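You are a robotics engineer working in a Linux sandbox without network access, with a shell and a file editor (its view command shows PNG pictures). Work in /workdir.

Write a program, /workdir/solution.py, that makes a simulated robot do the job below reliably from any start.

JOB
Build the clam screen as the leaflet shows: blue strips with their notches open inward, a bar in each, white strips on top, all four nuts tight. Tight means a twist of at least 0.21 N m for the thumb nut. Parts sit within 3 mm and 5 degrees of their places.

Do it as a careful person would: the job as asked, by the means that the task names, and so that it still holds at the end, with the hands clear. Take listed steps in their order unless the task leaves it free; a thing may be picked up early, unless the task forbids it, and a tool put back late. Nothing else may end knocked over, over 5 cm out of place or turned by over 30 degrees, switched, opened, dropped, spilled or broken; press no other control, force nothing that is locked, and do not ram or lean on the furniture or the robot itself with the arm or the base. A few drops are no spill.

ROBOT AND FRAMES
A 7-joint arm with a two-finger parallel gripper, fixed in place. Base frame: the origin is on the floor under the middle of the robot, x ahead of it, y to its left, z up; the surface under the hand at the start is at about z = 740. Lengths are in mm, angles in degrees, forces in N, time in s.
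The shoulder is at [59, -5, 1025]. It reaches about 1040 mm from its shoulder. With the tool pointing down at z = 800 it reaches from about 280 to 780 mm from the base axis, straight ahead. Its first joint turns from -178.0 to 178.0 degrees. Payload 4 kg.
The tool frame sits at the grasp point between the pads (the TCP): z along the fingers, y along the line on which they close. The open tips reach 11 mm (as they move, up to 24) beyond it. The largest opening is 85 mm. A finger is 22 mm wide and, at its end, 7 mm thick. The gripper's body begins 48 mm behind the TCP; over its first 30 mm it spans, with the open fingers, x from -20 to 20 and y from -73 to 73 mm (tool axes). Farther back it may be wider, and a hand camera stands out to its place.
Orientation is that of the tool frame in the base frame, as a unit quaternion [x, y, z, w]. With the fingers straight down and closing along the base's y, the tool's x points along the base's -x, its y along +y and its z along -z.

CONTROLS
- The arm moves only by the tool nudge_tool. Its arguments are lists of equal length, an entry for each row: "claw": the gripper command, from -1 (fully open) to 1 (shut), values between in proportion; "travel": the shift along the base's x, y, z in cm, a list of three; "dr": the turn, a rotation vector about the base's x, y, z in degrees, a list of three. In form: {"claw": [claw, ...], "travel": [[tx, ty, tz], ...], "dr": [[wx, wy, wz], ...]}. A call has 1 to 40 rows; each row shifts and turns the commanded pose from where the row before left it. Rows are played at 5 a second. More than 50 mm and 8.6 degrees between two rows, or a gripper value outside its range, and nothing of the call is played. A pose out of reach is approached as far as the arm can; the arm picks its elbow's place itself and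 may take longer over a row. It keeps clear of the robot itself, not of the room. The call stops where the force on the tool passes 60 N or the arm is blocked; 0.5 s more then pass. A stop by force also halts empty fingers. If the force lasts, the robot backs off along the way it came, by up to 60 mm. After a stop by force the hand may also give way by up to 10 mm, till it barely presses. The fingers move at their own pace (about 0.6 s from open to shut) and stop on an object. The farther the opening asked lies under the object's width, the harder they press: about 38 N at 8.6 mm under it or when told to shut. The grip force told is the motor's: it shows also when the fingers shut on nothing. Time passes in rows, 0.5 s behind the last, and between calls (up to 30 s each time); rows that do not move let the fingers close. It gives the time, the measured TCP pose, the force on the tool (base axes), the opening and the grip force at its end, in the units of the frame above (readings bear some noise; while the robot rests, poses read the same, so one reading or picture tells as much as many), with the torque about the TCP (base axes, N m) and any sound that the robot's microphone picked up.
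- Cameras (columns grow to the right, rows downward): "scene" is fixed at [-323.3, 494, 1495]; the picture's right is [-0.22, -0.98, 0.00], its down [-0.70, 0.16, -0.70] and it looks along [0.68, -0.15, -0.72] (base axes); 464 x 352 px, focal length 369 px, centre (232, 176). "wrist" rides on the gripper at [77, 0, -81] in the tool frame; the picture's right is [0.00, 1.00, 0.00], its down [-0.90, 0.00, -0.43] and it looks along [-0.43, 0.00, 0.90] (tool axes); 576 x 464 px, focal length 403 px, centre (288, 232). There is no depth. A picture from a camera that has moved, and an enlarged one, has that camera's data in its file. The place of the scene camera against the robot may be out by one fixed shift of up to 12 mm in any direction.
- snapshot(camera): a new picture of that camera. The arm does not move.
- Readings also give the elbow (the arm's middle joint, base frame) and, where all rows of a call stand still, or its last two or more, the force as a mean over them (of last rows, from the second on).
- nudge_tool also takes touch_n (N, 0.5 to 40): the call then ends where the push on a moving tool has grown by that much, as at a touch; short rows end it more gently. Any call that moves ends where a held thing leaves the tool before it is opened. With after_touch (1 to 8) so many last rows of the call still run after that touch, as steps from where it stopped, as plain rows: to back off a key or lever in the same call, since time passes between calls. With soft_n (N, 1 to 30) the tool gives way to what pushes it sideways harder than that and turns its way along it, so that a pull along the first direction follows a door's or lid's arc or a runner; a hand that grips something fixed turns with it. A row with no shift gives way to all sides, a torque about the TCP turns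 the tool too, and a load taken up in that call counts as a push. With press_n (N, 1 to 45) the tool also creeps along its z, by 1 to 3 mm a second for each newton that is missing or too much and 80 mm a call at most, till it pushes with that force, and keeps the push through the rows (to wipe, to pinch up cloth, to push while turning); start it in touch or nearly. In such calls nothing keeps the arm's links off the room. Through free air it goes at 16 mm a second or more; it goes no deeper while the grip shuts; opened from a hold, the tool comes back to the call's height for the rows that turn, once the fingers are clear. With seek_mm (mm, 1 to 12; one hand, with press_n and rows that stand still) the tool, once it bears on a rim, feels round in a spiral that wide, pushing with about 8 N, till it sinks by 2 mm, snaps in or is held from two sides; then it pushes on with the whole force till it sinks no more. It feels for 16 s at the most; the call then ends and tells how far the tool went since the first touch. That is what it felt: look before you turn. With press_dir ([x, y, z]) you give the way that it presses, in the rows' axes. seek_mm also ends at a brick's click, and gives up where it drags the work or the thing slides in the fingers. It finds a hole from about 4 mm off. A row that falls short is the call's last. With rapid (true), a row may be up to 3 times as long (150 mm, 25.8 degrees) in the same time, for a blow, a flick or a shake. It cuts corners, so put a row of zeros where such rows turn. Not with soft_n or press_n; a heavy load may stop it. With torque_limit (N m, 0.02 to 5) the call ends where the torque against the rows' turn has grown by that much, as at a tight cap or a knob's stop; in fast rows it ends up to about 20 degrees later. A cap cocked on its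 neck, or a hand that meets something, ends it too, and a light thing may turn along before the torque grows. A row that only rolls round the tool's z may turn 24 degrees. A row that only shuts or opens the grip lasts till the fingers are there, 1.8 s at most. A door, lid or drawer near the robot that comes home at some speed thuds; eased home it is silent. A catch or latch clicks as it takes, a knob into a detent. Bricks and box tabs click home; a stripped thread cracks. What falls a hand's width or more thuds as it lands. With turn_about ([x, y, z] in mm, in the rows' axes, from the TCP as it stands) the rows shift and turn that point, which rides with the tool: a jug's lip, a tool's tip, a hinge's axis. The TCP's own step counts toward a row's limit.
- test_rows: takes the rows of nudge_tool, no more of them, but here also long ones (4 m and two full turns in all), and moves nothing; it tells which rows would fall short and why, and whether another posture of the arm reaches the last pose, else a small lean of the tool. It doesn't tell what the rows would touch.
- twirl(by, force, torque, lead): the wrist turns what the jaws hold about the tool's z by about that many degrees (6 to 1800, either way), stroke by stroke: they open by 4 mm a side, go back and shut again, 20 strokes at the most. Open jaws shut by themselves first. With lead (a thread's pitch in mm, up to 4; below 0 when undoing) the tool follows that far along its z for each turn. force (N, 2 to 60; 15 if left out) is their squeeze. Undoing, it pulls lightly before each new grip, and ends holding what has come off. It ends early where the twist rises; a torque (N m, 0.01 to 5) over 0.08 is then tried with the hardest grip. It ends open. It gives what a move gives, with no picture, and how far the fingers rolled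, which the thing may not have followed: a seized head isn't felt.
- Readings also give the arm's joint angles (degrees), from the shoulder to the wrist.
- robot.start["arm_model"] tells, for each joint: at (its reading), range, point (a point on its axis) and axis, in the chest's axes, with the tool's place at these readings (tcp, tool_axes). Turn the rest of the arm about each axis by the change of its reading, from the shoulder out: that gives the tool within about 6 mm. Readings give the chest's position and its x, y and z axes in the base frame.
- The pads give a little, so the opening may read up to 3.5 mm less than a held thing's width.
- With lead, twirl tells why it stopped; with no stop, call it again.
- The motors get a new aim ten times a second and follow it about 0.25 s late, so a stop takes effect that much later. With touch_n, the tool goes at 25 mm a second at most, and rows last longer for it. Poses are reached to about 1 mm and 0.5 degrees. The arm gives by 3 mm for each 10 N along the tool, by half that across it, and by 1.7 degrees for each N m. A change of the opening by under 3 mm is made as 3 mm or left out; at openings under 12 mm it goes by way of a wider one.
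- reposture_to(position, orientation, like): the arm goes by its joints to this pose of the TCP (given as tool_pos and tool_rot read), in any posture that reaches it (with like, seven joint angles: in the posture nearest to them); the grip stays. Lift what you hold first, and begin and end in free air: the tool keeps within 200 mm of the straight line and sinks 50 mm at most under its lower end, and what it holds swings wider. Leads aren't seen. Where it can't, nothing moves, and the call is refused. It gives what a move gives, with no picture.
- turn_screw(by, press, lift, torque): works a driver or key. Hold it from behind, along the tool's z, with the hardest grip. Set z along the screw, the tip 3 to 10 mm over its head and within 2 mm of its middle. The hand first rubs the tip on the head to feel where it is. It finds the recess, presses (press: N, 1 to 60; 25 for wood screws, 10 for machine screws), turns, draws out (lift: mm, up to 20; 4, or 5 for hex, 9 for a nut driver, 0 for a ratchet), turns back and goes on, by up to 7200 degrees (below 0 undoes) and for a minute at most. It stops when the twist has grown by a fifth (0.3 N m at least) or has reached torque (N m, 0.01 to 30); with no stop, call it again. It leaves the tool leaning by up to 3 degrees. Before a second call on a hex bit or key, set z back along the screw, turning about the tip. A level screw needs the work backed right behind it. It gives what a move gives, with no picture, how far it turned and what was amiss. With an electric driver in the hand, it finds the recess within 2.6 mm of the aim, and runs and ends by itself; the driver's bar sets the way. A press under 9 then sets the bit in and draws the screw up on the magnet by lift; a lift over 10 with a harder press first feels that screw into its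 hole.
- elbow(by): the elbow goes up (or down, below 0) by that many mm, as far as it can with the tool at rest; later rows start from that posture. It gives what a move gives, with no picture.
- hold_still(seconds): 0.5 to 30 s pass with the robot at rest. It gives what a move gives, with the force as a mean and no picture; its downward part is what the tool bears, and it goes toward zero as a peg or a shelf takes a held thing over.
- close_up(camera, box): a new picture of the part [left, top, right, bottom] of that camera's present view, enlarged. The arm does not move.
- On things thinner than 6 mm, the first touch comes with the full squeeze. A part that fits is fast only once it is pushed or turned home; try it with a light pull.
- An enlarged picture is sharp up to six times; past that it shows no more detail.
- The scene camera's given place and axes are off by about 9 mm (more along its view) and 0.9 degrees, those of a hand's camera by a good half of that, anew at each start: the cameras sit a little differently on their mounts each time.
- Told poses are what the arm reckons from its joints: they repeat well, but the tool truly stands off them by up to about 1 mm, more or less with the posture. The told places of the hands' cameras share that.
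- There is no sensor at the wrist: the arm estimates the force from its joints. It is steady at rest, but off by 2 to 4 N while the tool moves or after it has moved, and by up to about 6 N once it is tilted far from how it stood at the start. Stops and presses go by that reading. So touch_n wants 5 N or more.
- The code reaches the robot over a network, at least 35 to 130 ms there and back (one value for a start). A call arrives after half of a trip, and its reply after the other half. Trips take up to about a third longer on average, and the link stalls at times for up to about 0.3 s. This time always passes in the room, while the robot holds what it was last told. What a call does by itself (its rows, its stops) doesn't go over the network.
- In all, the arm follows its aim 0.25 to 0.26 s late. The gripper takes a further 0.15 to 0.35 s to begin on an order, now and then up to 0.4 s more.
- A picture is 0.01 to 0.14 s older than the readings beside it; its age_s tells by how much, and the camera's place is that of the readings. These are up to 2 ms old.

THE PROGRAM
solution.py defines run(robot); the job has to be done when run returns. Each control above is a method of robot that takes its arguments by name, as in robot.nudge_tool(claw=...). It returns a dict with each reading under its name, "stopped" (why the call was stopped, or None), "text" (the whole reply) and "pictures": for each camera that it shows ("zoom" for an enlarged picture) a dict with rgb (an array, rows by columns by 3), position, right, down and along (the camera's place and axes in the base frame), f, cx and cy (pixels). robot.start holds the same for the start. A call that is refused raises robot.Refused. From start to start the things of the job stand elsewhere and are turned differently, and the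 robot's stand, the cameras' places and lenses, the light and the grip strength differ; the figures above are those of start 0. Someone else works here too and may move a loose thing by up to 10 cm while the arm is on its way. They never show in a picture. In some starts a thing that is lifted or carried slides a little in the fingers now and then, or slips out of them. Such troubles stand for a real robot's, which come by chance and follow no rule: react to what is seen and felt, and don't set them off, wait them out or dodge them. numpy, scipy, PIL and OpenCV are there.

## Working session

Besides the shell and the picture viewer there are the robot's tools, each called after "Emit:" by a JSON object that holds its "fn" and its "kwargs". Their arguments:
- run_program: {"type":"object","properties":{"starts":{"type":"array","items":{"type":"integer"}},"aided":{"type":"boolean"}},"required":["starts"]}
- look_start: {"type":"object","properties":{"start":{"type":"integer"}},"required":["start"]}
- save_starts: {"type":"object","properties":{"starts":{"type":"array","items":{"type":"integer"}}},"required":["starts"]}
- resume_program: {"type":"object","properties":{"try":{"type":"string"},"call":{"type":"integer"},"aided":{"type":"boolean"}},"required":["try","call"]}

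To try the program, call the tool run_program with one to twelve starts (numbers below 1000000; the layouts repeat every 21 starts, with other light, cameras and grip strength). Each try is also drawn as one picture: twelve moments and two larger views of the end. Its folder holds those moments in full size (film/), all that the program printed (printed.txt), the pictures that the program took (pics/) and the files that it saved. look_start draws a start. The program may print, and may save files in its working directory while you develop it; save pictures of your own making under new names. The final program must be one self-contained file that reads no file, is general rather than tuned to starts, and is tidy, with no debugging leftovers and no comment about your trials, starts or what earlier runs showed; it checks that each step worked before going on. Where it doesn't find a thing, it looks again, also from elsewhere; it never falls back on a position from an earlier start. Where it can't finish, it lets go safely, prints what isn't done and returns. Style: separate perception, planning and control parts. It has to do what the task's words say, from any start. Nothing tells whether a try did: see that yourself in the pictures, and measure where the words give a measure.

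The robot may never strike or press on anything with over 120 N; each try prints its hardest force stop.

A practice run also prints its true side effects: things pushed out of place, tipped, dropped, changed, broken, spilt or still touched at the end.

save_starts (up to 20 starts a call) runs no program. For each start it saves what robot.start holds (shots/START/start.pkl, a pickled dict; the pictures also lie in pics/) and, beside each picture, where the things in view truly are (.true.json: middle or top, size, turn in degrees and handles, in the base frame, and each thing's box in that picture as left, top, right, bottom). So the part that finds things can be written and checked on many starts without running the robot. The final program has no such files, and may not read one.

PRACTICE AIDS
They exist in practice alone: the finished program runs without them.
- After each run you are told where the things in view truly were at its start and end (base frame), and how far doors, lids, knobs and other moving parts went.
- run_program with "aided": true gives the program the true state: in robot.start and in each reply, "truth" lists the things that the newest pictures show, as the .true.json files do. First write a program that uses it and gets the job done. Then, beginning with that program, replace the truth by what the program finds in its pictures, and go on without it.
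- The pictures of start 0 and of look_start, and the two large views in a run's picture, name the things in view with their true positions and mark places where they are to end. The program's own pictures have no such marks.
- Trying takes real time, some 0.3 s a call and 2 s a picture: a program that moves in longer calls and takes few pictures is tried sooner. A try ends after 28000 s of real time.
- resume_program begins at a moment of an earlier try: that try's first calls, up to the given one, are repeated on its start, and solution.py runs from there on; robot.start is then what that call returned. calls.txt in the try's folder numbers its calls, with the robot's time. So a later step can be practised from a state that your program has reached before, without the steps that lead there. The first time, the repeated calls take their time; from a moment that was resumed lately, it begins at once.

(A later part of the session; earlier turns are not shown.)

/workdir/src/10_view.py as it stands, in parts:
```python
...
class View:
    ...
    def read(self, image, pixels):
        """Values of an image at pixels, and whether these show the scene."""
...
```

```bash
cd /workdir && cat src/50_build.py
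```

```text
# ------------------------------------------------------------------- the job

GRIP_WIDTH = {"blue": 22.0, "white": 22.0, "bar": 10.0, "nut": 26.5}
NUT_TORQUE = 0.4


class Builder:
    """Carries out the leaflet's steps and checks each of them."""

    def __init__(self, robot):
        self.arm = Arm(robot)
        self.eye = Eye(robot, self.arm)
        self.scene = Scene()
        self.reach = Reach(robot.start)
        self.planner = Planner(self.scene, self.eye, self.reach)
        self.todo = seats()
        self.site = None      # where the frame was found to be within reach
        self.held = None      # the part in the fingers, in the tool's axes
        self.seat = None      # its seat, turned the way that it goes in
        self.placed = False   # whether a part has been left on the seat that is next to do

    def build(self):
        self.get_bearings()
        while self.todo:
            self.retry(self.fit, 9)
            self.scene.fitted.append(self.todo.pop(0))
            self.placed = False

    def retry(self, step, times):
        for attempt in range(times):
            try:
                return step(attempt)
            except Trouble as trouble:
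                self.recover(trouble)
                if attempt == times - 1:
                    raise

    def recover(self, trouble):
        """Takes note of a lost part, and lets go of anything that was caught by mistake."""
        if isinstance(trouble, Slip) and self.held:
            where = self.arm.pose @ self.held.pose
            self.placed = span(where.p, self.scene.frame(self.todo[0].pose.p)) < 10
            if not self.placed:
                self.scene.suspect(self.held.kind, where)
            self.held = None
        if not self.held and self.arm.pose.p[2] < TRANSIT - 3 and self.arm.opening == 0:
            self.arm.grip(self.arm.width + 12)

    # looking

    def travel(self, goal, opening=None):
        arm = self.arm
        arm.follow(self.planner.route(arm.aim, arm.joints[6], goal, max(arm.width, opening or 0), self.held), opening)

    def look_from(self, tool):
        self.travel(tool, None if self.held else FULL_OPENING)
        if not self.held and tool.p[2] > TRANSIT + 60:
            self.arm.straighten(self.reach.joints(tool))
        return self.eye.look()

    def look_at(self, points, distance, across=None):
        return self.look_from(self.planner.viewpoint(points, distance, self.arm.pose.heading, across, self.held))

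    def survey(self, shift=0.0):
        return [self.look_from(self.reach.pose(np.add(stance, (-shift, -shift, 0, 0, 0, 0)))) for stance in SURVEY]

    def get_bearings(self):
        """Finds everything, and learns from the frame how the camera sits on the hand."""
        views = []
        for shift in (0, 14, 7):
            views += self.survey(shift)
            self.eye.tie_to_arm(views)
            if self.scene.note_fixtures(views):
                break
        else:
            raise Trouble("can't find the frame and the leaflet")
        self.retry(lambda _: self.calibrate(), 4)
        frame = self.scene.frame
        self.scene.note_fixtures(views)
        self.scene.frame = frame
        for view in views:
            self.scene.note_parts(view)

    def calibrate(self):
        views = [self.spot_frame()]
        for tool in self.planner.calibration_poses():
            views.append(self.look_from(tool))
            self.scene.frame = self.eye.calibrate(views, self.scene.frame, (14, 8, 4, 2, 1) if len(views) < 4 else (4, 2, 1))
        self.eye.tie_to_arm(views)

    def spot_frame(self):
        """Looks at the whole frame, following it if it has been moved."""
        for distance in (330, 420, 480):
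            known = self.scene.frame
            view = self.look_at(known(lattice(*[(-half, half) for half in FRAME_HALF], RAIL_TOP)), distance)
            view = view.without([self.held.within(view.tool)] if self.held else [])
            for _, pose in Chart(view).find("frame")[:1]:
                self.scene.frame = Pose.level(*pose.p[:2], TABLE, known.heading + wrap(pose.heading - known.heading, 180))
                if span(pose.p, known.p) < 30:
                    return view
        raise Trouble("can't find the frame")

    def find_frame(self):
        view = self.spot_frame()
        self.scene.frame = Gauge(view).frame(self.scene.frame, self.scene.covers, 4.0)
        return view

    # the frame

    def frame_in_reach(self):
        """Whether all work on the frame can be done where it is; once that is so, a slight shift doesn't count."""
        frame, site = self.scene.frame, self.site
        if site and span(frame.p, site.p) < 8 and abs(site.turn_to(frame)[2]) < 2:
            return True
        self.site = frame if self.planner.workable(frame) else None
        return self.site is not None

    def bring_frame_in_reach(self):
        for _ in range(10):
            if self.frame_in_reach():
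                return
            self.clear_or_draw()
        raise DeadEnd("can't bring the frame within reach")

    def clear_or_draw(self):
        """Takes one nut out of the frame's way or, if none is, draws the frame nearer."""
        goal, blocking = self.planner.frame_move()
        if blocking and not self.held:
            nuts = [nut for nut in self.look_for(blocking[0]) if span(nut.pose.p, blocking[0].pose.p) < 25]
            if not nuts:
                return
            self.pick(nuts, None)
        if self.held:
            self.set_down(goal)
            return
        self.scene.note_parts(self.find_frame())
        if self.planner.in_the_way(goal):
            return
        hold, width = self.planner.frame_hold(goal)
        tool = self.scene.frame @ hold
        self.travel(tool.moved(40 * UP), width + 16)
        if self.arm.lower_to(tool.p[2]) or abs(self.arm.grip(0) - width) > 4:
            raise Trouble("didn't get hold of the frame")
        self.arm.move(goal @ hold, pace=8)
        self.scene.frame = goal
        self.arm.grip(width + 16)
        self.find_frame()

    # taking parts

    def look_for(self, part):
        """Looks at the place of a loose part; returns the parts of its kind that are seen whole there."""
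        view = self.look_at(part.outline(12), 300)
        self.scene.forget(part)
        seen = [other for other in self.scene.note_parts(view) if other.kind == part.kind]
        if part.kind == "blue":
            for other in seen:
                other.wall = Gauge(view).wall_side(other.pose)
        return seen

    def find(self, seat):
        """Parts for this seat, freshly seen; if none is where it was, the table is searched."""
        for shift in (None, 5, 14, 9):
            for view in self.survey(shift) if shift else ():
                self.scene.note_parts(view)
            for _ in range(COUNT[seat.kind] + 2):
                known = self.scene.of_kind(seat.kind)
                if known and (seen := self.look_for(self.planner.easiest(known, seat))):
                    return seen
        raise DeadEnd(f"can't find a loose {seat.kind} part")

    def pick(self, parts, seat):
        """Takes the easiest of these parts, in a way that suits the seat."""
        source, grasp = self.planner.grasp(parts, seat)
        try:
            self.held = self.close_on(grasp)
        except Trouble:
            self.planner.failed_picks.append(grasp.part.pose @ grasp.pick)
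            raise
        self.seat = grasp.seat
        self.scene.forget(source)
        self.arm.rise(24, pace=8)

    def close_on(self, grasp):
        """Measures the part from close by and shuts the fingers on it; returns it in the tool's axes."""
        part, arm = grasp.part, self.arm
        self.travel(part.pose @ grasp.sight, grasp.opening)
        for _ in range(3):
            measured = Gauge(self.eye.look()).part(part, held=False)
            part = part.at(Pose.level(*measured.p[:2], part.pose.p[2], measured.heading))
            sight = part.pose @ grasp.sight
            if span(sight.p, arm.aim.p) < 4 and abs(arm.aim.turn_to(sight)[2]) < 2:
                break
            arm.move(sight)
        tool = part.pose @ grasp.pick
        arm.feel(tool.moved((HOVER - 4) * UP), tool, pace=6)
        rest = arm.pose.p[2] - tool.p[2]
        if rest > 3 and grasp.pick(finger_points(grasp.opening))[:, 2].min() + rest > 3.5:
            raise Trouble(f"the fingers met something beside the {part.kind} part")
        if rest > 2:
            arm.move(arm.aim.at_height(arm.pose.p[2]))
        if not -3.5 < arm.grip(0) - GRIP_WIDTH[part.kind] < 2.5:
            raise Trouble(f"missed the {part.kind} part")
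        return part.at(grasp.hold.moved(rest * UP).inverse)

    def gauge_held(self, view):
        measured = Gauge(view).part(self.held.within(view.tool), held=True)
        self.held = self.held.at(view.tool.inverse @ measured)

    def let_go(self, opening):
        self.arm.grip(opening)
        self.held = None

    def set_down(self, frame):
        tool = self.planner.free_spot(self.held, frame)
        self.travel(tool.moved(HOVER * UP))
        self.arm.lower_to(tool.p[2] - 2, pace=3)
        self.scene.loose.append(self.held.at(tool @ self.held.pose))
        self.let_go(OPENINGS[self.held.kind][-1])

    # fitting parts

    def fit(self, attempt):
        """Fills the next seat. Further attempts look for the frame anew, and some take a fresh grip."""
        seat = self.todo[0]
        if attempt:
            self.find_frame()
        if self.held and (attempt % 3 == 2 or not self.frame_in_reach()):
            self.set_down(self.scene.frame)
        self.bring_frame_in_reach()
        insert, finish = {"bar": (self.seat_bar, self.check_bar), "nut": (self.seat_nut, self.tighten)}.get(
            seat.kind, (self.seat_strip, self.check_strip))
        if not self.placed:
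            if not self.held:
                self.pick(self.find(seat), seat)
            self.line_up()
            insert()
            self.placed = True
        finish(seat)

    def tool_for(self, place):
        """The tool's pose that puts the held part at this place in the frame's axes."""
        return self.scene.frame @ place @ self.held.pose.inverse

    def line_up(self):
        """Measures the held part and the frame in one picture."""
        self.travel(self.tool_for(beside(self.seat)))
        view = self.eye.look()
        self.gauge_held(view)
        self.scene.frame = Gauge(view).frame(self.scene.frame, self.scene.covers + [self.held.within(view.tool)])

    def hover(self, height):
        """Holds the part exactly over its seat, with its underside this far above the table."""
        mark = self.held.pose((STUD_X if self.held.kind in ("blue", "white") else 0, 0, 0))
        self.arm.settle(self.tool_for(self.seat.pose.at_height(height)), mark)

    def underside(self):
        """How high the held part is above the table."""
        return (self.arm.pose @ self.held.pose).p[2] - TABLE

    def lower_held(self, height, pace=4.0, force=Arm.TOUCH):
        self.arm.lower_to(self.arm.pose.p[2] + height - self.underside(), pace, force)

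    def seat_strip(self):
        seat, holes = self.seat, lattice((-STUD_X, STUD_X), 0, 0)
        self.hover(STUD_TOP + 4)
        self.lower_held(STUD_TOP - 8, pace=2)
        self.gauge_held(view := self.eye.look())
        if self.held.within(view.tool).pose(holes)[:, 2].max() > TABLE + STUD_TOP - 2.5:
            raise Trouble("the strip didn't pass over both studs")
        self.lower_held(SEAT[seat.kind] - 1, force=10)
        if seat.kind == "blue" and self.underside() < SEAT["blue"] + 3:
            self.arm.feel(self.arm.aim.moved(self.scene.frame.R[:, 1] * np.sign(seat.pose.p[1]) * 1.2), pace=0.6)
        self.let_go(36)

    def seat_bar(self):
        self.hover(SEAT["bar"] + 14)
        self.lower_held(SEAT["bar"] - 3, pace=3)
        if self.underside() > SEAT["bar"] + 2.2:
            self.arm.jiggle(np.outer((0, 0, 1, 2, 3, 3, 2, 1, 0, -1, -2, -3, -3, -2, -1), self.scene.frame.R[:, 1]))
        if self.underside() > SEAT["bar"] + 3:
            raise Trouble("the bar didn't drop into its notches")
        self.let_go(22)

    def seat_nut(self):
        self.hover(STUD_TOP + 4)
        entered = STUD_TOP - NUT_ENTRY + 2.5
        self.lower_held(STUD_TOP - NUT_ENTRY - 3, pace=2)
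        if self.underside() > entered:
            self.arm.seek(3)
        if self.underside() > entered:
            raise Trouble("the nut didn't find the stud")
        self.let_go(44)

    # checking and finishing parts

    def missing(self, seat):
        """Notes that the seat is empty after all, and that its part may lie nearby."""
        self.placed = False
        self.scene.suspect(seat.kind, self.scene.frame @ seat.pose)
        return Trouble(f"the {seat.kind} part isn't on its seat")

    def inspect(self, seat, distance, slanted):
        """Looks at a seat; returns a gauge for the picture, and the part as it should lie."""
        part = seat.within(self.scene.frame)
        view = self.look_at(part.outline(8), distance, across=part.pose.R[:, 1] if slanted else None)
        self.scene.frame = Gauge(view).frame(self.scene.frame, self.scene.covers + [part])
        return Gauge(view), seat.within(self.scene.frame)

    def check_strip(self, seat):
        """Sees that the strip lies flat; one that hangs on a stud is pressed down, a little harder each time."""
        for force in (14, 20, 28):
            gauge, strip = self.inspect(seat, 240, slanted=True)
            lift = gauge.strip_lift(strip)
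            if lift is None:
                raise self.missing(seat)
            if lift < 3.5:
                return
            for x in (22 - STUD_X, STUD_X - 22):
                self.touch_top(strip.pose((x, 0, SIZE[seat.kind][2])), strip.pose.heading, force)
        raise Trouble(f"the {seat.kind} strip binds on the studs")

    def check_bar(self, seat):
        gauge, bar = self.inspect(seat, 200, slanted=False)
        wall = gauge.wall_beyond(bar)
        if wall is None:
            raise self.missing(seat)
        if wall < 1.8:
            self.pick([bar], seat)
            self.placed = False
            raise Trouble("the bar rests on a wall")

    def touch_top(self, point, heading, force=Arm.TOUCH):
        """Presses the shut fingers down onto a point; returns how far above it they stop."""
        tool = self.planner.upright(point + fingertip(0) * UP, heading)
        self.travel(tool.at_height(TRANSIT), 0)
        self.arm.lower_to(tool.p[2] - 5, force=force)
        return self.arm.pose.p[2] - tool.p[2]

    def tighten(self, seat):
        nut = seat.within(self.scene.frame)
        nut = nut.at(Pose.level(*nut.pose.p, self.arm.pose.heading))
        grip = self.planner.tool_on(nut, 0, 0, 44)
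        self.travel((nut.pose @ grip).at_height(TRANSIT), 44)
        try:
            tool = Gauge(self.eye.look()).part(nut, held=False) @ grip
        except Trouble:
            raise self.missing(seat) from None
        self.arm.settle(tool.moved(16 * UP))
        self.arm.lower_to(tool.p[2])
        if self.arm.pose.p[2] > tool.p[2] + 3:
            raise Trouble("the fingers met something beside the nut")
        turned = 0.0
        for _ in range(6):
            turn, tight = self.arm.twirl(NUT_TORQUE)
            turned += turn
            if tight:
                break
        else:
            raise Trouble("the nut doesn't get tight")
        if turned / 360 * THREAD < seat.pose.p[2] - SEAT["nut"] - 1.5:
            top = np.r_[tool.p[:2], TABLE + SEAT["nut"] + SIZE["nut"][2]]
            if self.touch_top(top, self.arm.pose.heading) > 3.3:
                raise Trouble("the nut has stuck before reaching the strip")

    def withdraw(self):
        if self.held:
            self.set_down(self.scene.frame)
        self.travel(self.reach.pose((self.reach.azimuth(self.arm.pose.p), 470, TABLE + 330, 0, 0, 0)))


def run(robot):
    builder = Builder(robot)
    try:
        builder.build()
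    except (Trouble, DeadEnd, robot.Refused) as trouble:
        missing = ", ".join(seat.kind for seat in builder.todo)
        print(f"Not finished: {trouble}. Still to fit: {missing}.")
    try:
        builder.withdraw()
    except (Trouble, robot.Refused) as trouble:
        print(f"Could not withdraw the hand: {trouble}.")
```

```bash
cd /workdir && cat dev/lib.py dev/tail.py dev/ed.py dev/sum.sh dev/tr.sh dev/rep.py; ls; ls runs 2>/dev/null | tail -30
```

```text
import glob,pickle,sys,time,numpy as np
np.set_printoptions(suppress=True,linewidth=200,precision=2)
exec(''.join(open(f).read() for f in sorted(glob.glob('/workdir/src/*.py'))))
from PIL import Image,ImageDraw
class FakeEye:
    def __init__(s):
        s.nominal=Pose((77,0,-80.9),euler('xyz',-25.5,0,90)); s.mount=s.nominal; s.offset=np.zeros(3); s.slack=10; s.table_colour=np.array([95,150,100.])
KIND={'screen frame':'frame','steel bar':'bar','notched strip':'blue','clamp strip':'white','thumb nut':'nut'}
def truths(L):
    T=[]
    for l in L:
        for t in (l.get('truth') or l['o'].get('truth') or []):
            k=KIND.get(t['name']); c=np.array(t['centre'])
            if k and not any(k==a and span(c,b)<5 for a,b,_ in T): T.append((k,c,t['yaw']+(90 if k=='bar' else 0)))
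    return T
def outline(view,kind,pose,im,col):
    if kind=='leaflet': P=[(0,-212,0),(0,212,0),(157,212,267),(157,-212,267)]
    else:
        a,b,h=(332,200,20) if kind=='frame' else SIZE[kind]; P=[(-a/2,-b/2,h),(a/2,-b/2,h),(a/2,b/2,h),(-a/2,b/2,h)]
    cv2.polylines(im,[(view.project(pose(P))*16).astype(np.int32)],True,col,1,cv2.LINE_AA,4)

TRACES=[]
_Trace=Trace
class Trace(_Trace):
    def __init__(s,view,tone,pose,edges,reach,least=0.1):
        super().__init__(view,tone,pose,edges,reach,least); s.pose,s.edges=pose,edges; TRACES[:]=[s]
def overlay(v,z=1):
    im=cv2.resize(v.rgb.astype(np.uint8),None,fx=z,fy=z,interpolation=cv2.INTER_CUBIC)
    cs,_=cv2.findContours(cv2.resize(v.clear,None,fx=z,fy=z,interpolation=cv2.INTER_NEAREST),cv2.RETR_LIST,cv2.CHAIN_APPROX_SIMPLE); cv2.drawContours(im,cs,-1,(255,0,255),1)
    for tr in TRACES:
        for p in tr.view.project(tr.pose(tr.edges[:,0])): cv2.circle(im,tuple(((p+.5)*z-.5).clip(-1e4,1e4).round().astype(int).tolist()),1,(255,0,0),-1)
        for p in tr.pixels: cv2.circle(im,tuple(((p+.5)*z-.5).round().astype(int).tolist()),1,(255,255,0),-1)
    TRACES.clear()
    return im
def sheet(ims,cols,f='/tmp/a.png'):
    ims=list(ims)+[np.zeros_like(ims[0])]*(-len(ims)%cols)
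    Image.fromarray(np.vstack([np.hstack(ims[i:i+cols]) for i in range(0,len(ims),cols)])).save(f)

import json,io
class _U(pickle.Unpickler):
    def find_class(s,m,n): return globals()[n] if n in ('Pose','Part','Grasp') else super().find_class(m,n)
def unp(b): return _U(io.BytesIO(b)).load()
def show(p): return np.r_[p.p,Rotation.from_matrix(p.R).as_euler('ZYX',degrees=True)]
class Run:
    def __init__(s,d):
        s.d=glob.glob(f'/workdir/runs/{d}*')[0]; s.log=pickle.load(open(s.d+'/log.pkl','rb')); s.files=[f for f in sorted(glob.glob(s.d+'/pics/*wrist.png'),key=lambda f:int(f.split('/')[-1].split('_')[0])) if not f.split('/')[-1].startswith('000')]
        s.files=s.files[len(s.files)-len(s.log['views']):]
    def view(s,k):
        m=s.log['views'][k]; f=s.files[k-1]; j=json.load(open(f[:-4]+'.json')); j['rgb']=np.array(Image.open(f).convert('RGB'))
        e=FakeEye(); e.nominal=Pose(*m['eye'][0]); e.mount=Pose(*m['eye'][1]); e.offset=m['eye'][2]; e.table_colour=m['table']
        return View(j,e,Pose(*m['reading']),m['width'])
    def calls(s,k=None): return [(n,i,unp(b)) for n,i,b in s.log['rec'] if k is None or i==k]
    def state(s,k):
        c=s.log['views'][k]['call']; return unp([b for n,cc,b in s.log['check'] if cc<=c][-1])


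# ---- dev logging
import pickle as _pk, time as _tm, traceback as _tb
np.set_printoptions(suppress=True, linewidth=200, precision=2)
_LOG = open("log.txt", "w", buffering=1); _S = dict(t=0.0, calls=0, pic=0, depth=0, b=None); _REC = []
def _say(*a): print(f"{_S['t']:7.1f} c{_S['calls']:<4}" + " " * _S["depth"], *a, file=_LOG)
def _fmt(x):
    if isinstance(x, Pose): return str(np.r_[x.p, Rotation.from_matrix(x.R).as_euler("ZYX", degrees=True)])
    if isinstance(x, Part): return f"{x.kind}{_fmt(x.pose)}w{x.wall}"
    if isinstance(x, View): return f"pic{x.index}"
    if isinstance(x, (list, tuple)): return "[" + ",".join(map(_fmt, x[:4])) + "]"
    if isinstance(x, Grasp): return f"pick{x.pick.p}{np.array(hand_angles(x.pick))} o{x.opening}"
    if isinstance(x, float): return f"{x:.2f}"
    if isinstance(x, np.ndarray) and x.size > 6: return "pts"
    return str(x)[:100]
class _Robot:
    def __init__(s, r): s._r = r; s.start = r.start; s.Refused = r.Refused
    def __getattr__(s, name):
        def call(**k):
            _S["calls"] += 1
            try: o = getattr(s._r, name)(**k)
            except s._r.Refused as e: _S["calls"] -= 1; _say("REFUSED", name, e); raise
            _S["t"] = o.get("time", _S["t"])
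            if o.get("truth"): _S["truth"] = o["truth"]
            extra = {x: o[x] for x in o if x not in ("stopped", "text", "time", "tool_pos", "tool_rot", "wrist_force", "wrist_torque", "width", "grasp_force", "joint angles", "elbow", "chest position", "chest axes", "pictures", "truth", "mean force") and not x.startswith("joints allow")}
            if name != "snapshot":
                opts = {x: k[x] for x in k if x not in ("claw", "travel", "dr")}
                odd = [l for l in o["text"].split("\n") if ":" not in l[:60]]
                _say(".", name[:5], len(k.get("claw", "")), opts or "", o["tool_pos"], "F", o["wrist_force"], "w", o["width"], "q", [round(q) for q in o["joint angles"]], (o["stopped"] or "")[:110], extra or "", [l[:200] for l in odd if l != o["stopped"]] or "")
            return o
        return call
def _wrap(cls, name, quiet=False):
    f = getattr(cls, name)
    def g(self, *a, **k):
        if not quiet: _say(">", name, *map(_fmt, a))
        if cls is Builder and name in ("fit", "seat_strip", "seat_bar", "seat_nut", "tighten", "withdraw"): _checkpoint(name)
        if cls is Gauge: _REC.append((name, self.view.index, _pk.dumps((a, k))))
        if name in ("check_strip", "check_bar", "tighten"): _say("  u", round(_S.get("u", 0), 1))
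        if name == "let_go" and self.held: _S["u"] = (self.arm.pose @ self.held.pose).p[2] - TABLE
        _S["depth"] += 1
        try: r = f(self, *a, **k)
        except Trouble as e:
            _S["depth"] -= 1
            if not getattr(e, "told", 0): _say("!! TROUBLE", name, f"pic{_S['pic']}", e); e.told = 1
            raise
        _S["depth"] -= 1
        if quiet: _say("=", name, f"pic{_S['pic']}", _fmt(r))
        if name == "gauge_held": g_ = self.held.pose.inverse; _say("  grip", g_.p, np.array(hand_angles(g_)))
        if cls is Eye and name == "calibrate": _say("  mount", _fmt(self.nominal.inverse @ self.mount))
        if name in ("get_bearings",): _say("  leaflet", _fmt(self.scene.leaflet), [(p.kind, round(p.score, 2)) for p in self.scene.loose]); _say("  nuts", [p.pose.p for p in self.scene.of_kind("nut")])
        return r
    setattr(cls, name, g)
_VIEWS = {}; _CHECK = []
def _checkpoint(name):
    b = _S["b"]
    _CHECK.append((name, _S["calls"], _pk.dumps(dict(b={k: v for k, v in b.__dict__.items() if k not in ("arm", "eye", "scene", "reach", "planner", "get_bearings")}, scene=b.scene.__dict__, eye={k: v for k, v in b.eye.__dict__.items() if k not in ("robot", "arm")}, claw=b.arm.opening, aim=b.arm.aim, reach=b.reach.__dict__))))
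_look = Eye.look
def _look2(self):
    v = _look(self); _S["pic"] += 1; v.index = _S["pic"]
    _VIEWS[v.index] = dict(call=_S["calls"], width=self.arm.width, reading=(v.reading.p, v.reading.R), eye=[(self.nominal.p, self.nominal.R), (self.mount.p, self.mount.R), self.offset], table=self.table_colour, truth=_S.pop("truth", None))
    return v
Eye.look = _look2
for _n, _f in list(vars(Builder).items()):
    if callable(_f) and _n not in ("__init__", "retry", "travel", "look_from", "look_at", "tool_for", "build", "lower_held", "bring_frame_in_reach", "frame_in_reach", "missing", "inspect"): _wrap(Builder, _n, _n in ("gauge_held", "underside", "touch_top"))
for _n, _f in list(vars(Gauge).items()):
    if callable(_f) and _n[0] != "_": _wrap(Gauge, _n, True)
_wrap(Eye, "calibrate", True); _wrap(Planner, "grasp", True); _wrap(Planner, "frame_move", True)
_init = Builder.__init__
def _init2(self, robot):
    if _RESUME: robot.start = dict(robot.start, **_RESUME["start"])
    _init(self, robot); _S["b"] = self
    if _RESUME:
        import base64, io
        class U(_pk.Unpickler):
            def find_class(s, m, n): return globals()[n] if n in ("Pose", "Part", "Grasp") else super().find_class(m, n)
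        st = U(io.BytesIO(base64.b64decode(_RESUME["state"]))).load()
        self.__dict__.update(st["b"]); self.scene.__dict__.update(st["scene"]); self.eye.__dict__.update(st["eye"]); self.arm.opening = st["claw"]; self.arm.holding = bool(self.held); self.arm.aim = st["aim"]; self.reach.__dict__.update(st["reach"])
        self.get_bearings = lambda: None; _S["calls"] = _RESUME["call"]
Builder.__init__ = _init2
_run = run
def run(robot):
    import sys, types
    m = sys.modules.setdefault(Pose.__module__, types.ModuleType(Pose.__module__))
    for c in (Pose, Part, Grasp): setattr(m, c.__name__, c)
    try: _run(_Robot(robot))
    except Exception: _say(_tb.format_exc()); raise
    finally:
        _say("cpu", _tm.process_time()); _pk.dump(dict(views=_VIEWS, rec=_REC, check=_CHECK), open("log.pkl", "wb"))
        print("troubles:", sum("!! TROUBLE" in l for l in open("log.txt")))
_RESUME = None
def sub(f,old,new):
    s=open(f).read(); assert old in s,(f,old[:70]); open(f,'w').write(s.replace(old,new))
def cut(f,a,b,new):
    s=open(f).read(); i=s.index(a); j=s.index(b,i) if b else len(s); open(f,'w').write(s[:i]+new+s[j:])
H,V,G,P,A,B=['/workdir/src/'+n+'.py' for n in ('00_head','10_view','20_gauge','30_plan','40_arm','50_build')]
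T='/workdir/dev/tail.py'
#!/bin/bash
# sum.sh prefix : short digest of runs
for r in /workdir/runs/$1*; do echo "== $(basename $r)"; sed -e 's/  */ /g' $r/log.txt | awk '
/= underside/{ if($6!=u){u=$6}; next}
/c[0-9]* u /{printf "u%s ",$4; next}
/press_n/{printf "J(%.0f) ",u; next}
/= strip_lift/{printf "L%s ",$6; next}
/= wall_beyond/{printf "W%s ",$6; next}
/ twirl /{match($0,/rolled.: [-0-9.]*/); printf "t%d%s ",substr($0,RSTART+9,RLENGTH-9),($0~/torque asked/?"!":""); next}
/= touch_top/{printf "top%s ",$6; next}
/> clear_or_draw/{printf "DRAW "; next}
/> set_down/{printf "SETDOWN "; next}
/> survey/{printf "S "; next}
/TROUBLE|Error|Traceback/{print "\n  " substr($0,1,150)}
END{print ""}'; done
#!/bin/bash
# tr.sh run [before] [after] [max] : log lines around troubles
grep -m ${4:-3} -B${2:-8} -A${3:-2} '!! TROUBLE' /workdir/runs/$1*/log.txt | sed -e 's/  */ /g' -e 's/ 0\. 0\. *\]/]/g' -e "s/{'touch_n': \([0-9.]*\)}/T\1/" -e 's/stopped in row \([0-9]*\): the force on the tool changed.*/TOUCH\1/' | cut -c1-${W:-190}
# rep.py run cols pic... : replays the gauge calls on these pictures
exec(open('/workdir/dev/lib.py').read())
R=Run(sys.argv[1]); ims=[]
for k in map(int,sys.argv[3:]):
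    v=R.view(k); keep=[]
    for n,_,(a,kw) in R.calls(k):
        try: r=getattr(Gauge(v),n)(*a,**kw); print(k,n,show(r) if isinstance(r,Pose) else r,end=' ')
        except Trouble as e: print(k,n,'TROUBLE',e,end=' ')
        print([(int(t.in_sight.sum()),int(t.found.sum())) for t in TRACES]); keep+=TRACES; TRACES.clear()
    TRACES[:]=keep; im=overlay(v); cv2.putText(im,str(k),(8,455),0,.7,(255,255,255),2); ims.append(im)
sheet(ims,int(sys.argv[2]))
__pycache__
dev
mk.sh
pics
runs
shots
solution.py
src
start0
010_start117
010_start118
010_start119
010_start120
010_start121
010_start122
010_start123
010_start124
011_start0
011_start6
012_start0
012_start15
012_start19
012_start7
013_start0
013_start15
013_start19
013_start7
014_start0
015_start0
016_start0
016_start7
017_start22
017_start23
017_start27
017_start34
018_start44
018_start46
018_start48
018_start49
```

```bash
cd /workdir && ./dev/sum.sh 018_start48; ./dev/sum.sh 018_start46; ls runs/018_start48 runs/018_start48/film; grep -n "seat_strip" runs/018_start48/log.txt
```

```text
== 018_start48
S DRAW SETDOWN DRAW SETDOWN DRAW SETDOWN DRAW SETDOWN DRAW u19.6 L0.29 u40.2 L21.49 top22.10 top22.00 L21.57 top22.10 top22.10 L21.58 top21.90 top22.10 
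   335.0 c139 !! TROUBLE check_strip pic39 the blue strip binds on the studs
u40.2 L21.57 top22.00 top22.00 L21.63 top22.00 top22.00 L21.46 top22.10 top22.10 
   405.9 c160 !! TROUBLE check_strip pic43 the blue strip binds on the studs
u40.2 L21.21 top22.00 top22.00 L21.35 top22.00 top22.10 L21.42 top21.90 top21.90 
   481.6 c181 !! TROUBLE check_strip pic47 the blue strip binds on the studs
u40.2 L21.38 top21.80 top22.10 L21.26 top22.10 top22.10 L21.54 top22.10 top22.00 
   557.8 c202 !! TROUBLE check_strip pic51 the blue strip binds on the studs
u40.2 L21.12 top22.00 top22.10 L20.79 top22.20 top22.20 L20.95 top22.00 top22.20 
   633.9 c223 !! TROUBLE check_strip pic55 the blue strip binds on the studs
u40.2 L20.75 top22.00 top22.30 L20.89 top22.10 top22.10 L20.79 top22.00 top22.00 
   704.8 c244 !! TROUBLE check_strip pic59 the blue strip binds on the studs
u40.2 L21.16 top22.00 top22.00 L21.30 top22.00 top22.10 L21.21 top22.20 top22.10 
   781.2 c265 !! TROUBLE check_strip pic63 the blue strip binds on the studs
u40.2 L21.04 top22.00 top22.20 L20.92 top22.30 top22.20 L21.11 top22.10 top22.30 
   864.1 c288 !! TROUBLE check_strip pic67 the blue strip binds on the studs
u40.2 L21.12 top22.00 top22.20 L21.32 top22.10 top22.10 L21.13 top22.20 top22.00 
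   951.5 c312 !! TROUBLE check_strip pic71 the blue strip binds on the studs

== 018_start46
S u19.3 L1.26 
   127.6 c60 !! TROUBLE part pic24 no blue strip where it should be
S S S 
runs/018_start48:
calls.txt
film
film.png
log.pkl
log.txt
pics
printed.txt
solution.py

runs/018_start48/film:
00_0s.png
01_22s.png
02_65s.png
03_118s.png
04_157s.png
05_231s.png
06_287s.png
07_403s.png
08_509s.png
09_645s.png
10_889s.png
11_956s.png
141:  224.2 c95    > seat_strip
182:  261.6 c114   > seat_strip
```

View /workdir/runs/018_start48/film.png

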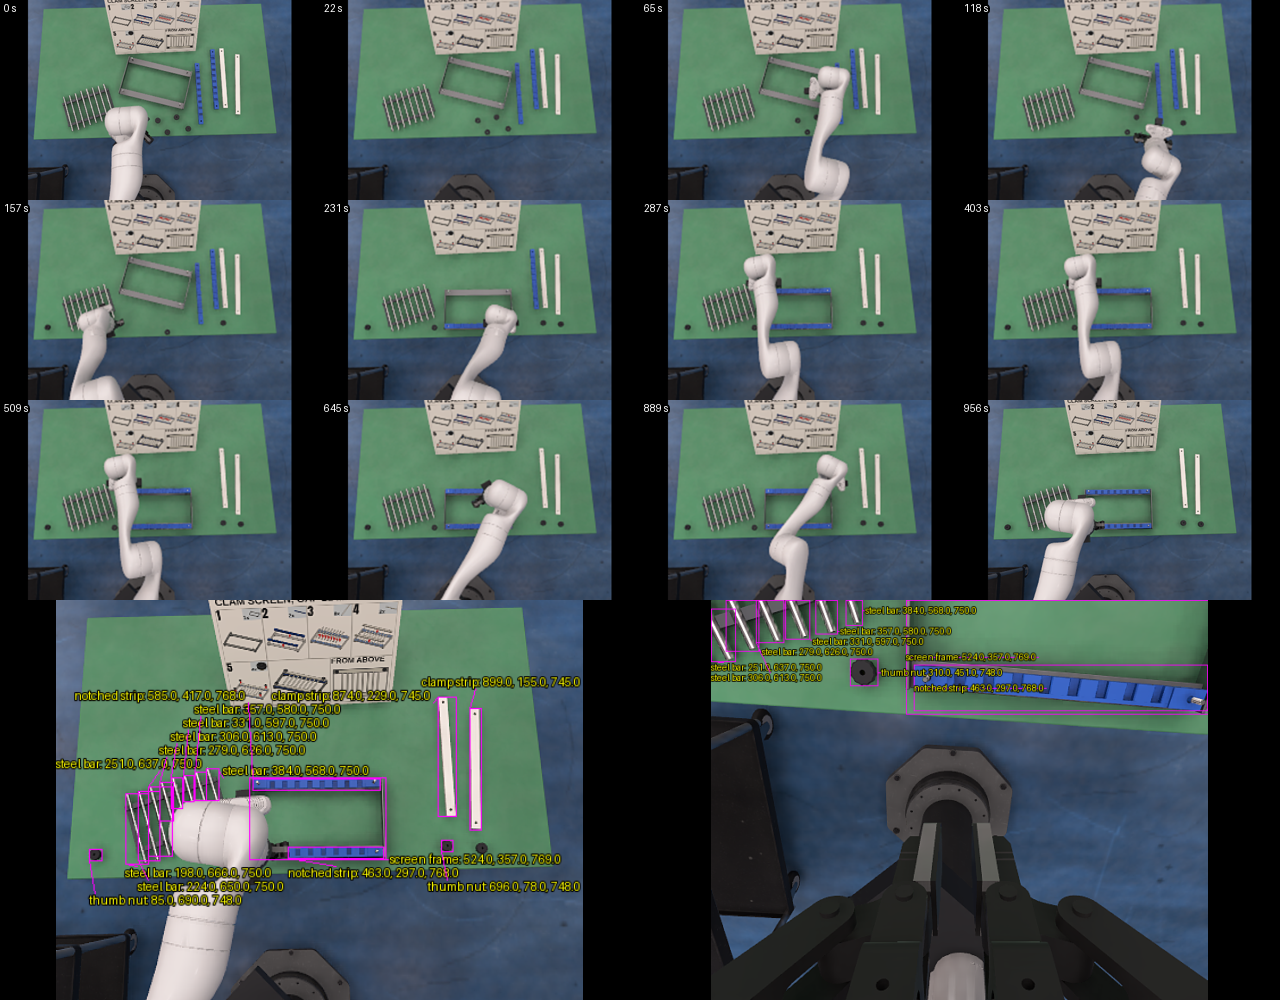

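```bash
cd /workdir && sed -n 170,215p runs/018_start48/log.txt | sed -e 's/  */ /g' | cut -c1-220; tail -22 runs/018_start48/log.txt | sed -e 's/  */ /g' | cut -c1-220; python3 dev/rep.py 018_start48 2 35 36 37 71
```

```text
 244.5 c107 > close_on pick[71.7 0. 24.31][ -0. -14. 0.] o40
 252.5 c108 . nudge 33 [781.0, 202.5, 789.5] F [0.4, -1.2, -0.6] w 39.7 q [19, 67, 20, 43, -30, 62, -135] 
 252.5 c109 = part pic34 [ 836.87 258.68 739.29 -134.9 0. -0. ]
 254.5 c110 . nudge 6 {'touch_n': 8.0} [786.4, 207.6, 764.1] F [0.8, -1.6, -0.1] w 39.7 q [19, 70, 20, 41, -30, 61, -136] 
 255.9 c111 . nudge 1 [786.7, 207.8, 765.7] F [0.3, 1.1, 0.9] w 22.1 q [19, 70, 20, 41, -30, 61, -136] 
 257.6 c112 . nudge 5 [786.7, 207.1, 788.0] F [-0.2, -0.5, -2.8] w 22.1 q [19, 69, 21, 40, -30, 64, -136] 
 257.6 c112 > line_up
 261.6 c113 . nudge 17 [619.3, 315.7, 833.8] F [0.4, -2.4, -2.1] w 22.1 q [24, 60, 3, 48, -16, 78, -64] 
 261.6 c114 = part pic35 [569.73 366.91 806.26 -45.89 -0.39 -0.05]
 261.6 c114 = gauge_held pic35 None
 261.6 c114 grip [71.8 -0.01 26.98] [ -0.04 -14.37 0.03]
 261.6 c114 = frame pic35 [523.46 356.58 740. 134.39 0. 0. ]
 261.6 c114 > seat_strip
 261.6 c114 > hover 61.50
 263.5 c115 . nudge 6 [635.1, 364.8, 828.3] F [-0.1, 0.8, 0.6] w 22.1 q [27, 68, 3, 31, -17, 86, -69] 
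 265.2 c116 . nudge 5 [634.3, 364.1, 828.1] F [0.4, 0.6, 1.2] w 22.1 q [27, 68, 3, 31, -17, 86, -69] 
 266.8 c117 . nudge 5 [634.9, 364.9, 828.4] F [1.2, -0.3, -1.4] w 22.1 q [27, 68, 3, 31, -17, 85, -69] 
 266.8 c117 = underside pic35 61.36
 268.6 c118 . nudge 6 {'touch_n': 8.0} [635.0, 364.8, 816.7] F [1.4, -0.5, -0.4] w 22.1 q [27, 69, 3, 32, -17, 84, -69] 
 268.6 c119 = part pic36 [585.28 416.03 789.48 -45.85 -0.15 -0.14]
 268.6 c119 = gauge_held pic36 None
 268.6 c119 grip [71.77 -0.01 26.94] [ -0.03 -14.42 0.07]
 268.6 c119 = underside pic36 49.62
 270.6 c120 . nudge 8 {'touch_n': 10} [635.3, 365.1, 807.3] F [0.0, -0.6, 0.3] w 22.1 q [27, 69, 3, 33, -17, 83, -69] stopped in row 6: the force on the tool changed by as much as was asked; the commanded pose now lies o
 270.6 c120 = underside pic36 40.24
 270.6 c120 > let_go 36
 271.8 c121 . nudge 1 [635.3, 365.1, 807.3] F [0.3, -0.3, 0.3] w 36.5 q [27, 69, 3, 33, -17, 83, -69] 
 271.8 c121 > check_strip blue[ 0. -85. 20. 0. 0. 0.]w-1
 271.8 c121 u 40.2
 274.8 c122 . nudge 12 [564.7, 340.8, 1002.1] F [-0.2, -0.8, 0.1] w 85.1 q [37, 35, 16, 68, -22, 69, -124] 
 274.8 c123 = frame pic37 [523.78 357.04 740. 134.36 0. 0. ]
 274.8 c123 = strip_lift pic37 21.49
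 277.8 c124 . nudge 11 [668.2, 330.0, 845.0] F [-0.7, -0.9, -1.1] w 0.0 q [31, 65, 9, 34, -8, 82, -72] 
 280.4 c125 . nudge 13 {'touch_n': 14} [668.5, 330.0, 820.3] F [-1.4, 0.8, 1.4] w 0.0 q [31, 66, 9, 36, -8, 78, -71] stopped in row 10: the force on the tool changed by as much as was asked; the commanded pose now lies o
 280.4 c125 = touch_top pic37 22.10
 286.6 c126 . nudge 28 [500.0, 503.8, 844.3] F [1.7, -1.5, -0.6] w 0.0 q [42, 62, -21, 44, 19, 77, 77] 
 289.2 c127 . nudge 13 {'touch_n': 14} [500.5, 503.5, 820.2] F [0.1, 0.4, 0.1] w 0.0 q [42, 63, -21, 45, 20, 74, 77] stopped in row 10: the force on the tool changed by as much as was asked; the commanded pose now lies o
 289.2 c127 = touch_top pic37 22.00
 297.1 c128 . nudge 36 [565.1, 342.1, 1003.0] F [2.7, -0.1, -1.5] w 84.8 q [38, 36, 17, 67, -22, 70, -123] 
 297.1 c129 = frame pic38 [523.82 357.02 740. 134.35 0. 0. ]
 297.1 c129 = strip_lift pic38 21.57
 300.0 c130 . nudge 11 [668.9, 330.5, 845.6] F [0.6, 0.3, 2.2] w 0.0 q [31, 65, 10, 34, -9, 82, -71] 
 303.0 c131 . nudge 13 {'touch_n': 20} [668.4, 330.4, 820.3] F [1.0, 0.0, 3.5] w 0.0 q [31, 66, 10, 36, -9, 79, -71] stopped in row 12: the force on the tool changed by as much as was asked; the commanded pose now lies o
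 303.0 c131 = touch_top pic38 22.10
 309.0 c132 . nudge 27 [500.1, 503.4, 844.7] F [2.6, -0.3, -0.3] w 0.0 q [42, 62, -21, 44, 19, 77, 78] 
 311.8 c133 . nudge 13 {'touch_n': 20} [500.5, 502.8, 820.3] F [-0.3, -0.3, 1.2] w 0.0 q [42, 63, -20, 45, 19, 74, 77] stopped in row 11: the force on the tool changed by as much as was asked; the commanded pose now lies
 912.6 c302 . nudge 11 [668.8, 330.5, 844.9] F [0.4, 0.7, -0.9] w 0.0 q [25, 66, -14, 33, 13, 82, -78] 
 915.5 c303 . nudge 13 {'touch_n': 20} [668.9, 331.2, 820.3] F [0.9, 1.8, 0.0] w 0.0 q [25, 67, -14, 35, 13, 79, -78] stopped in row 11: the force on the tool changed by as much as was asked; the commanded pose now lies 
 915.5 c303 = touch_top pic70 22.10
 921.5 c304 . nudge 27 [500.0, 502.1, 844.3] F [2.1, -1.4, 0.2] w 0.0 q [37, 65, -40, 44, 37, 80, 71] 
 924.4 c305 . nudge 13 {'touch_n': 20} [500.2, 502.7, 820.3] F [0.7, -0.9, 0.8] w 0.0 q [37, 66, -39, 45, 37, 77, 70] stopped in row 11: the force on the tool changed by as much as was asked; the commanded pose now lies 
 924.4 c305 = touch_top pic70 22.10
 927.4 c306 . nudge 12 [510.9, 395.1, 1002.0] F [-0.3, -0.3, -1.9] w 85.1 q [19, 42, -54, 71, 46, 74, 123] 
 931.1 c307 . repos 0 {'position': [510.9854657817256, 395.38884632184653, 1002.2270046049541], 'like': [45.12998831533458, 32.33592380452241, 0.0, 72.22209323923929, -8.505633898609528, 62.70330827397844, 146.4186983989
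 931.1 c308 = frame pic71 [523.66 357.61 740. 134.23 0. 0. ]
 931.1 c308 = strip_lift pic71 21.13
 938.9 c309 . nudge 35 [668.9, 330.2, 847.1] F [2.2, -0.5, -0.2] w 0.0 q [39, 67, 44, 35, -40, 86, -61] 
 942.2 c310 . nudge 14 {'touch_n': 28} [668.8, 330.7, 820.4] F [0.7, 0.0, 1.8] w 0.0 q [40, 68, 43, 38, -40, 82, -60] stopped in row 14: the force on the tool changed by as much as was asked; the commanded pose now lies 
 942.2 c310 = touch_top pic71 22.20
 948.4 c311 . nudge 28 [500.8, 503.3, 844.1] F [1.5, 0.3, -1.2] w 0.0 q [54, 60, 14, 46, -12, 75, 91] 
 951.5 c312 . nudge 13 {'touch_n': 28} [500.7, 502.7, 820.2] F [-0.6, -1.0, 3.0] w 0.0 q [54, 61, 14, 48, -13, 71, 92] stopped in row 12: the force on the tool changed by as much as was asked; the commanded pose now lies
 951.5 c312 = touch_top pic71 22.00
 951.5 c312 !! TROUBLE check_strip pic71 the blue strip binds on the studs
 951.5 c312 > recover the blue strip binds on the studs
 952.7 c313 . nudge 1 [500.0, 503.5, 819.3] F [0.0, -1.1, 0.6] w 12.2 q [54, 61, 15, 47, -13, 72, 91] 
 952.7 c313 > withdraw
 956.3 c314 . nudge 15 [368.6, 354.2, 1070.3] F [-0.8, 0.2, -0.9] w 12.2 q [73, 24, 39, 75, -16, 86, 14] 
 956.3 c314 cpu 58.977501725
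35 part [569.73 366.91 806.26 -45.89  -0.39  -0.05] [(83, 83)]
35 frame [523.46 356.58 740.   134.39   0.     0.  ] [(124, 122)]
36 part [585.28 416.03 789.48 -45.85  -0.15  -0.14] [(83, 83)]
37 frame [523.78 357.04 740.   134.36   0.     0.  ] [(192, 189)]
37 strip_lift 21.486575399046387 [(148, 148)]
71 frame [523.66 357.61 740.   134.23   0.     0.  ] [(203, 198)]
71 strip_lift 21.12960162843251 [(148, 148)]
```

View /tmp/a.png

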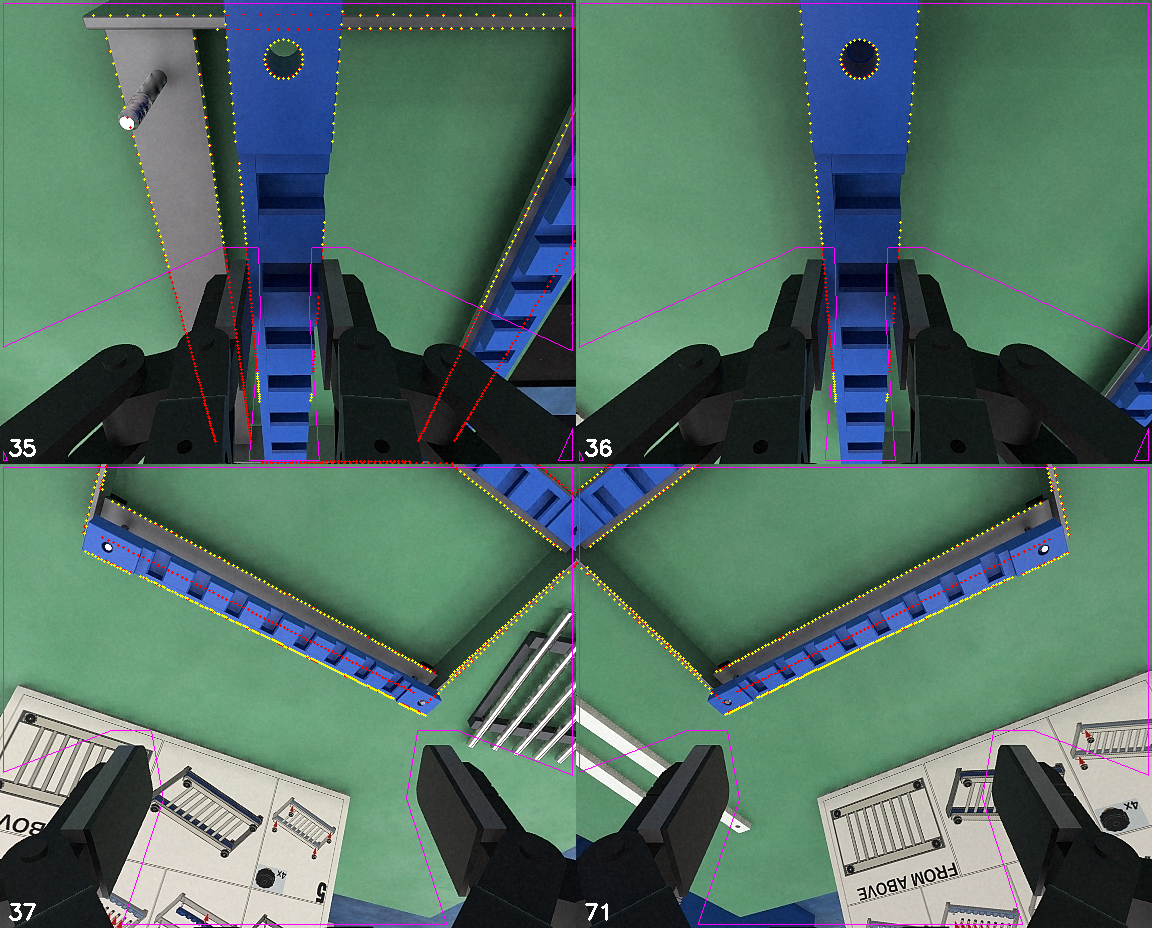

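```bash
cd /workdir && grep -v ' \. nudge' runs/018_start46/log.txt | sed -e 's/  */ /g' | cut -c1-200 | sed -n '12,80p'; cat > /tmp/q.py <<'E'
exec(open('/workdir/dev/lib.py').read())
R=Run('018_start46')
ims=[]
for k in (23,24,25,26,28,29):
    v=R.view(k); im=v.rgb.astype(np.uint8).copy(); cv2.putText(im,str(k),(8,455),0,.7,(255,255,255),2); ims.append(im)
sheet(ims,3)
E
python3 /tmp/q.py
```

```text
 55.1 c31 mount [-1.39 -5.63 -2.25 -0.22 -0.03 0.57]
 56.6 c33 = calibrate pic15 [452.06 436.5 740. 134.75 0. 0. ]
 56.6 c33 mount [-1.13 -5.97 -2.15 -0.52 -0.06 0.46]
 63.0 c35 = calibrate pic16 [452.15 436.56 740. 134.72 0. 0. ]
 63.0 c35 mount [-1.23 -5.87 -2.16 -0.48 -0.05 0.49]
 64.7 c37 = calibrate pic17 [452.09 436.54 740. 134.74 0. 0. ]
 64.7 c37 mount [-1.17 -5.9 -2.15 -0.5 -0.06 0.48]
 64.7 c37 leaflet [641.47 526.76 740. 45.13 0. 0. ] [('bar', 0.93), ('bar', 0.92), ('bar', 0.92), ('bar', 0.92), ('bar', 0.92), ('bar', 0.91), ('bar', 0.89), ('bar', 0.89), ('blue', 0.98), ('blue', 0.
 64.7 c37 nuts [array([435.88, 202.05, 740. ]), array([205.09, 468.59, 740. ]), array([289.84, 352.84, 740. ]), array([350.34, 308.84, 740. ])]
 64.7 c37 > fit 0
 64.7 c37 > find blue[ 0. 85. 20. 0. 0. 0.]w1
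 64.7 c37 = grasp pic17 [blue[662.47 194.05 740. 44. 0. 0. ]w0,pick[63.43 0. 24.97][-0. -0. 0.] o40]
 64.7 c37 > look_for blue[662.47 194.05 740. 44. 0. 0. ]w0
 92.6 c39 = wall_side pic18 1
 92.6 c39 = wall_side pic18 1
 92.6 c39 > pick [blue[661.75 193.31 740. 44. 0. 0. ]w1,blue[638.81 257.49 740. 48.75 0. 0. ]w1] blue[ 0. 85. 20. 0. 0. 0.]w1
 92.6 c39 = grasp pic18 [blue[661.75 193.31 740. 44. 0. 0. ]w1,pick[63.43 0. 24.97][-0. -0. 0.] o40]
 92.6 c39 > close_on pick[63.43 0. 24.97][-0. -0. 0.] o40
 96.4 c41 = part pic19 [661.69 193.85 740.37 44. 0. -0. ]
 100.9 c44 > line_up
 105.0 c46 = part pic20 [405.04 425.13 808.64 134.23 -0.53 0.39]
 105.0 c46 = gauge_held pic20 None
 105.0 c46 grip [63.68 -0.18 26.43] [ 0.31 -0.57 -0.04]
 105.0 c46 = frame pic20 [451.73 436.69 740. 134.8 0. 0. ]
 105.0 c46 > seat_strip
 105.0 c46 > hover 61.50
 110.0 c49 = underside pic20 61.94
 112.0 c51 = part pic21 [391.26 376.88 789.7 134.79 -0.13 -0.13]
 112.0 c51 = gauge_held pic21 None
 112.0 c51 grip [63.67 -0.15 26.45] [ 0.27 -0.73 -0.04]
 112.0 c51 = underside pic21 49.33
 114.2 c52 = underside pic21 19.22
 115.3 c53 > let_go 36
 116.5 c54 > check_strip blue[ 0. 85. 20. 0. 0. 0.]w1
 116.5 c54 u 19.3
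 121.3 c56 = frame pic22 [453.13 435.59 740. 134.75 0. 0. ]
 121.3 c56 = strip_lift pic22 1.26
 121.3 c56 > fit 0
 121.3 c56 > find blue[ 0. -85. 20. 0. 0. 0.]w-1
 121.3 c56 = grasp pic22 [blue[638.81 257.49 740. 48.75 0. 0. ]w1,pick[63.43 0. 24.97][-0. -0. 0.] o40]
 121.3 c56 > look_for blue[638.81 257.49 740. 48.75 0. 0. ]w1
 123.8 c58 = wall_side pic23 1
 123.8 c58 > pick [blue[638.87 257.26 740. 48.5 0. 0. ]w1] blue[ 0. -85. 20. 0. 0. 0.]w-1
 123.8 c58 = grasp pic23 [blue[638.87 257.26 740. 48.5 0. 0. ]w1,pick[63.43 0. 24.97][-0. -0. 0.] o40]
 123.8 c58 > close_on pick[63.43 0. 24.97][-0. -0. 0.] o40
 127.6 c60 !! TROUBLE part pic24 no blue strip where it should be
 127.6 c60 > recover no blue strip where it should be
 127.6 c60 > fit 1
 127.6 c60 > find_frame
 127.6 c60 > spot_frame
 130.9 c62 = frame pic25 [452.23 436.45 740. 134.77 0. 0. ]
 130.9 c62 > find blue[ 0. -85. 20. 0. 0. 0.]w-1
 130.9 c62 = grasp pic25 [blue[638.87 257.26 740. 48.5 0. 0. ]w1,pick[63.43 0. 24.97][-0. -0. 0.] o40]
 130.9 c62 > look_for blue[638.87 257.26 740. 48.5 0. 0. ]w1
 134.3 c64 = grasp pic26 [blue[558.18 225.78 740. 48.63 0. 0. ]w0,pick[63.43 0. 24.97][-0. -0. 0.] o40]
 134.3 c64 > look_for blue[558.18 225.78 740. 48.63 0. 0. ]w0
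 136.3 c66 > survey 5
 142.4 c67 REFUSED reposture_to it found no way there; nothing moved
 166.6 c87 REFUSED reposture_to it found no way there; nothing moved
 166.6 c88 > survey 14
 183.1 c89 REFUSED reposture_to it found no way there; nothing moved
 209.6 c110 . repos 0 {'position': [121.41273626637222, 436.4557528205228, 1199.94], 'like': [82.0, 12.579405104292151, 0.0, 64.34809529738025, -2.107205922756342e-16, 95.0724995983276, 3.514620435942
 209.6 c111 > survey 9
 250.6 c133 = grasp pic60 [blue[558.26 223.27 740. 49. 0. 0. ]w0,pick[63.43 0. 24.97][-0. -0. 0.] o40]
 250.6 c133 > look_for blue[558.26 223.27 740. 49. 0. 0. ]w0
 269.1 c135 > withdraw
 273.6 c136 cpu 78.522091224
```

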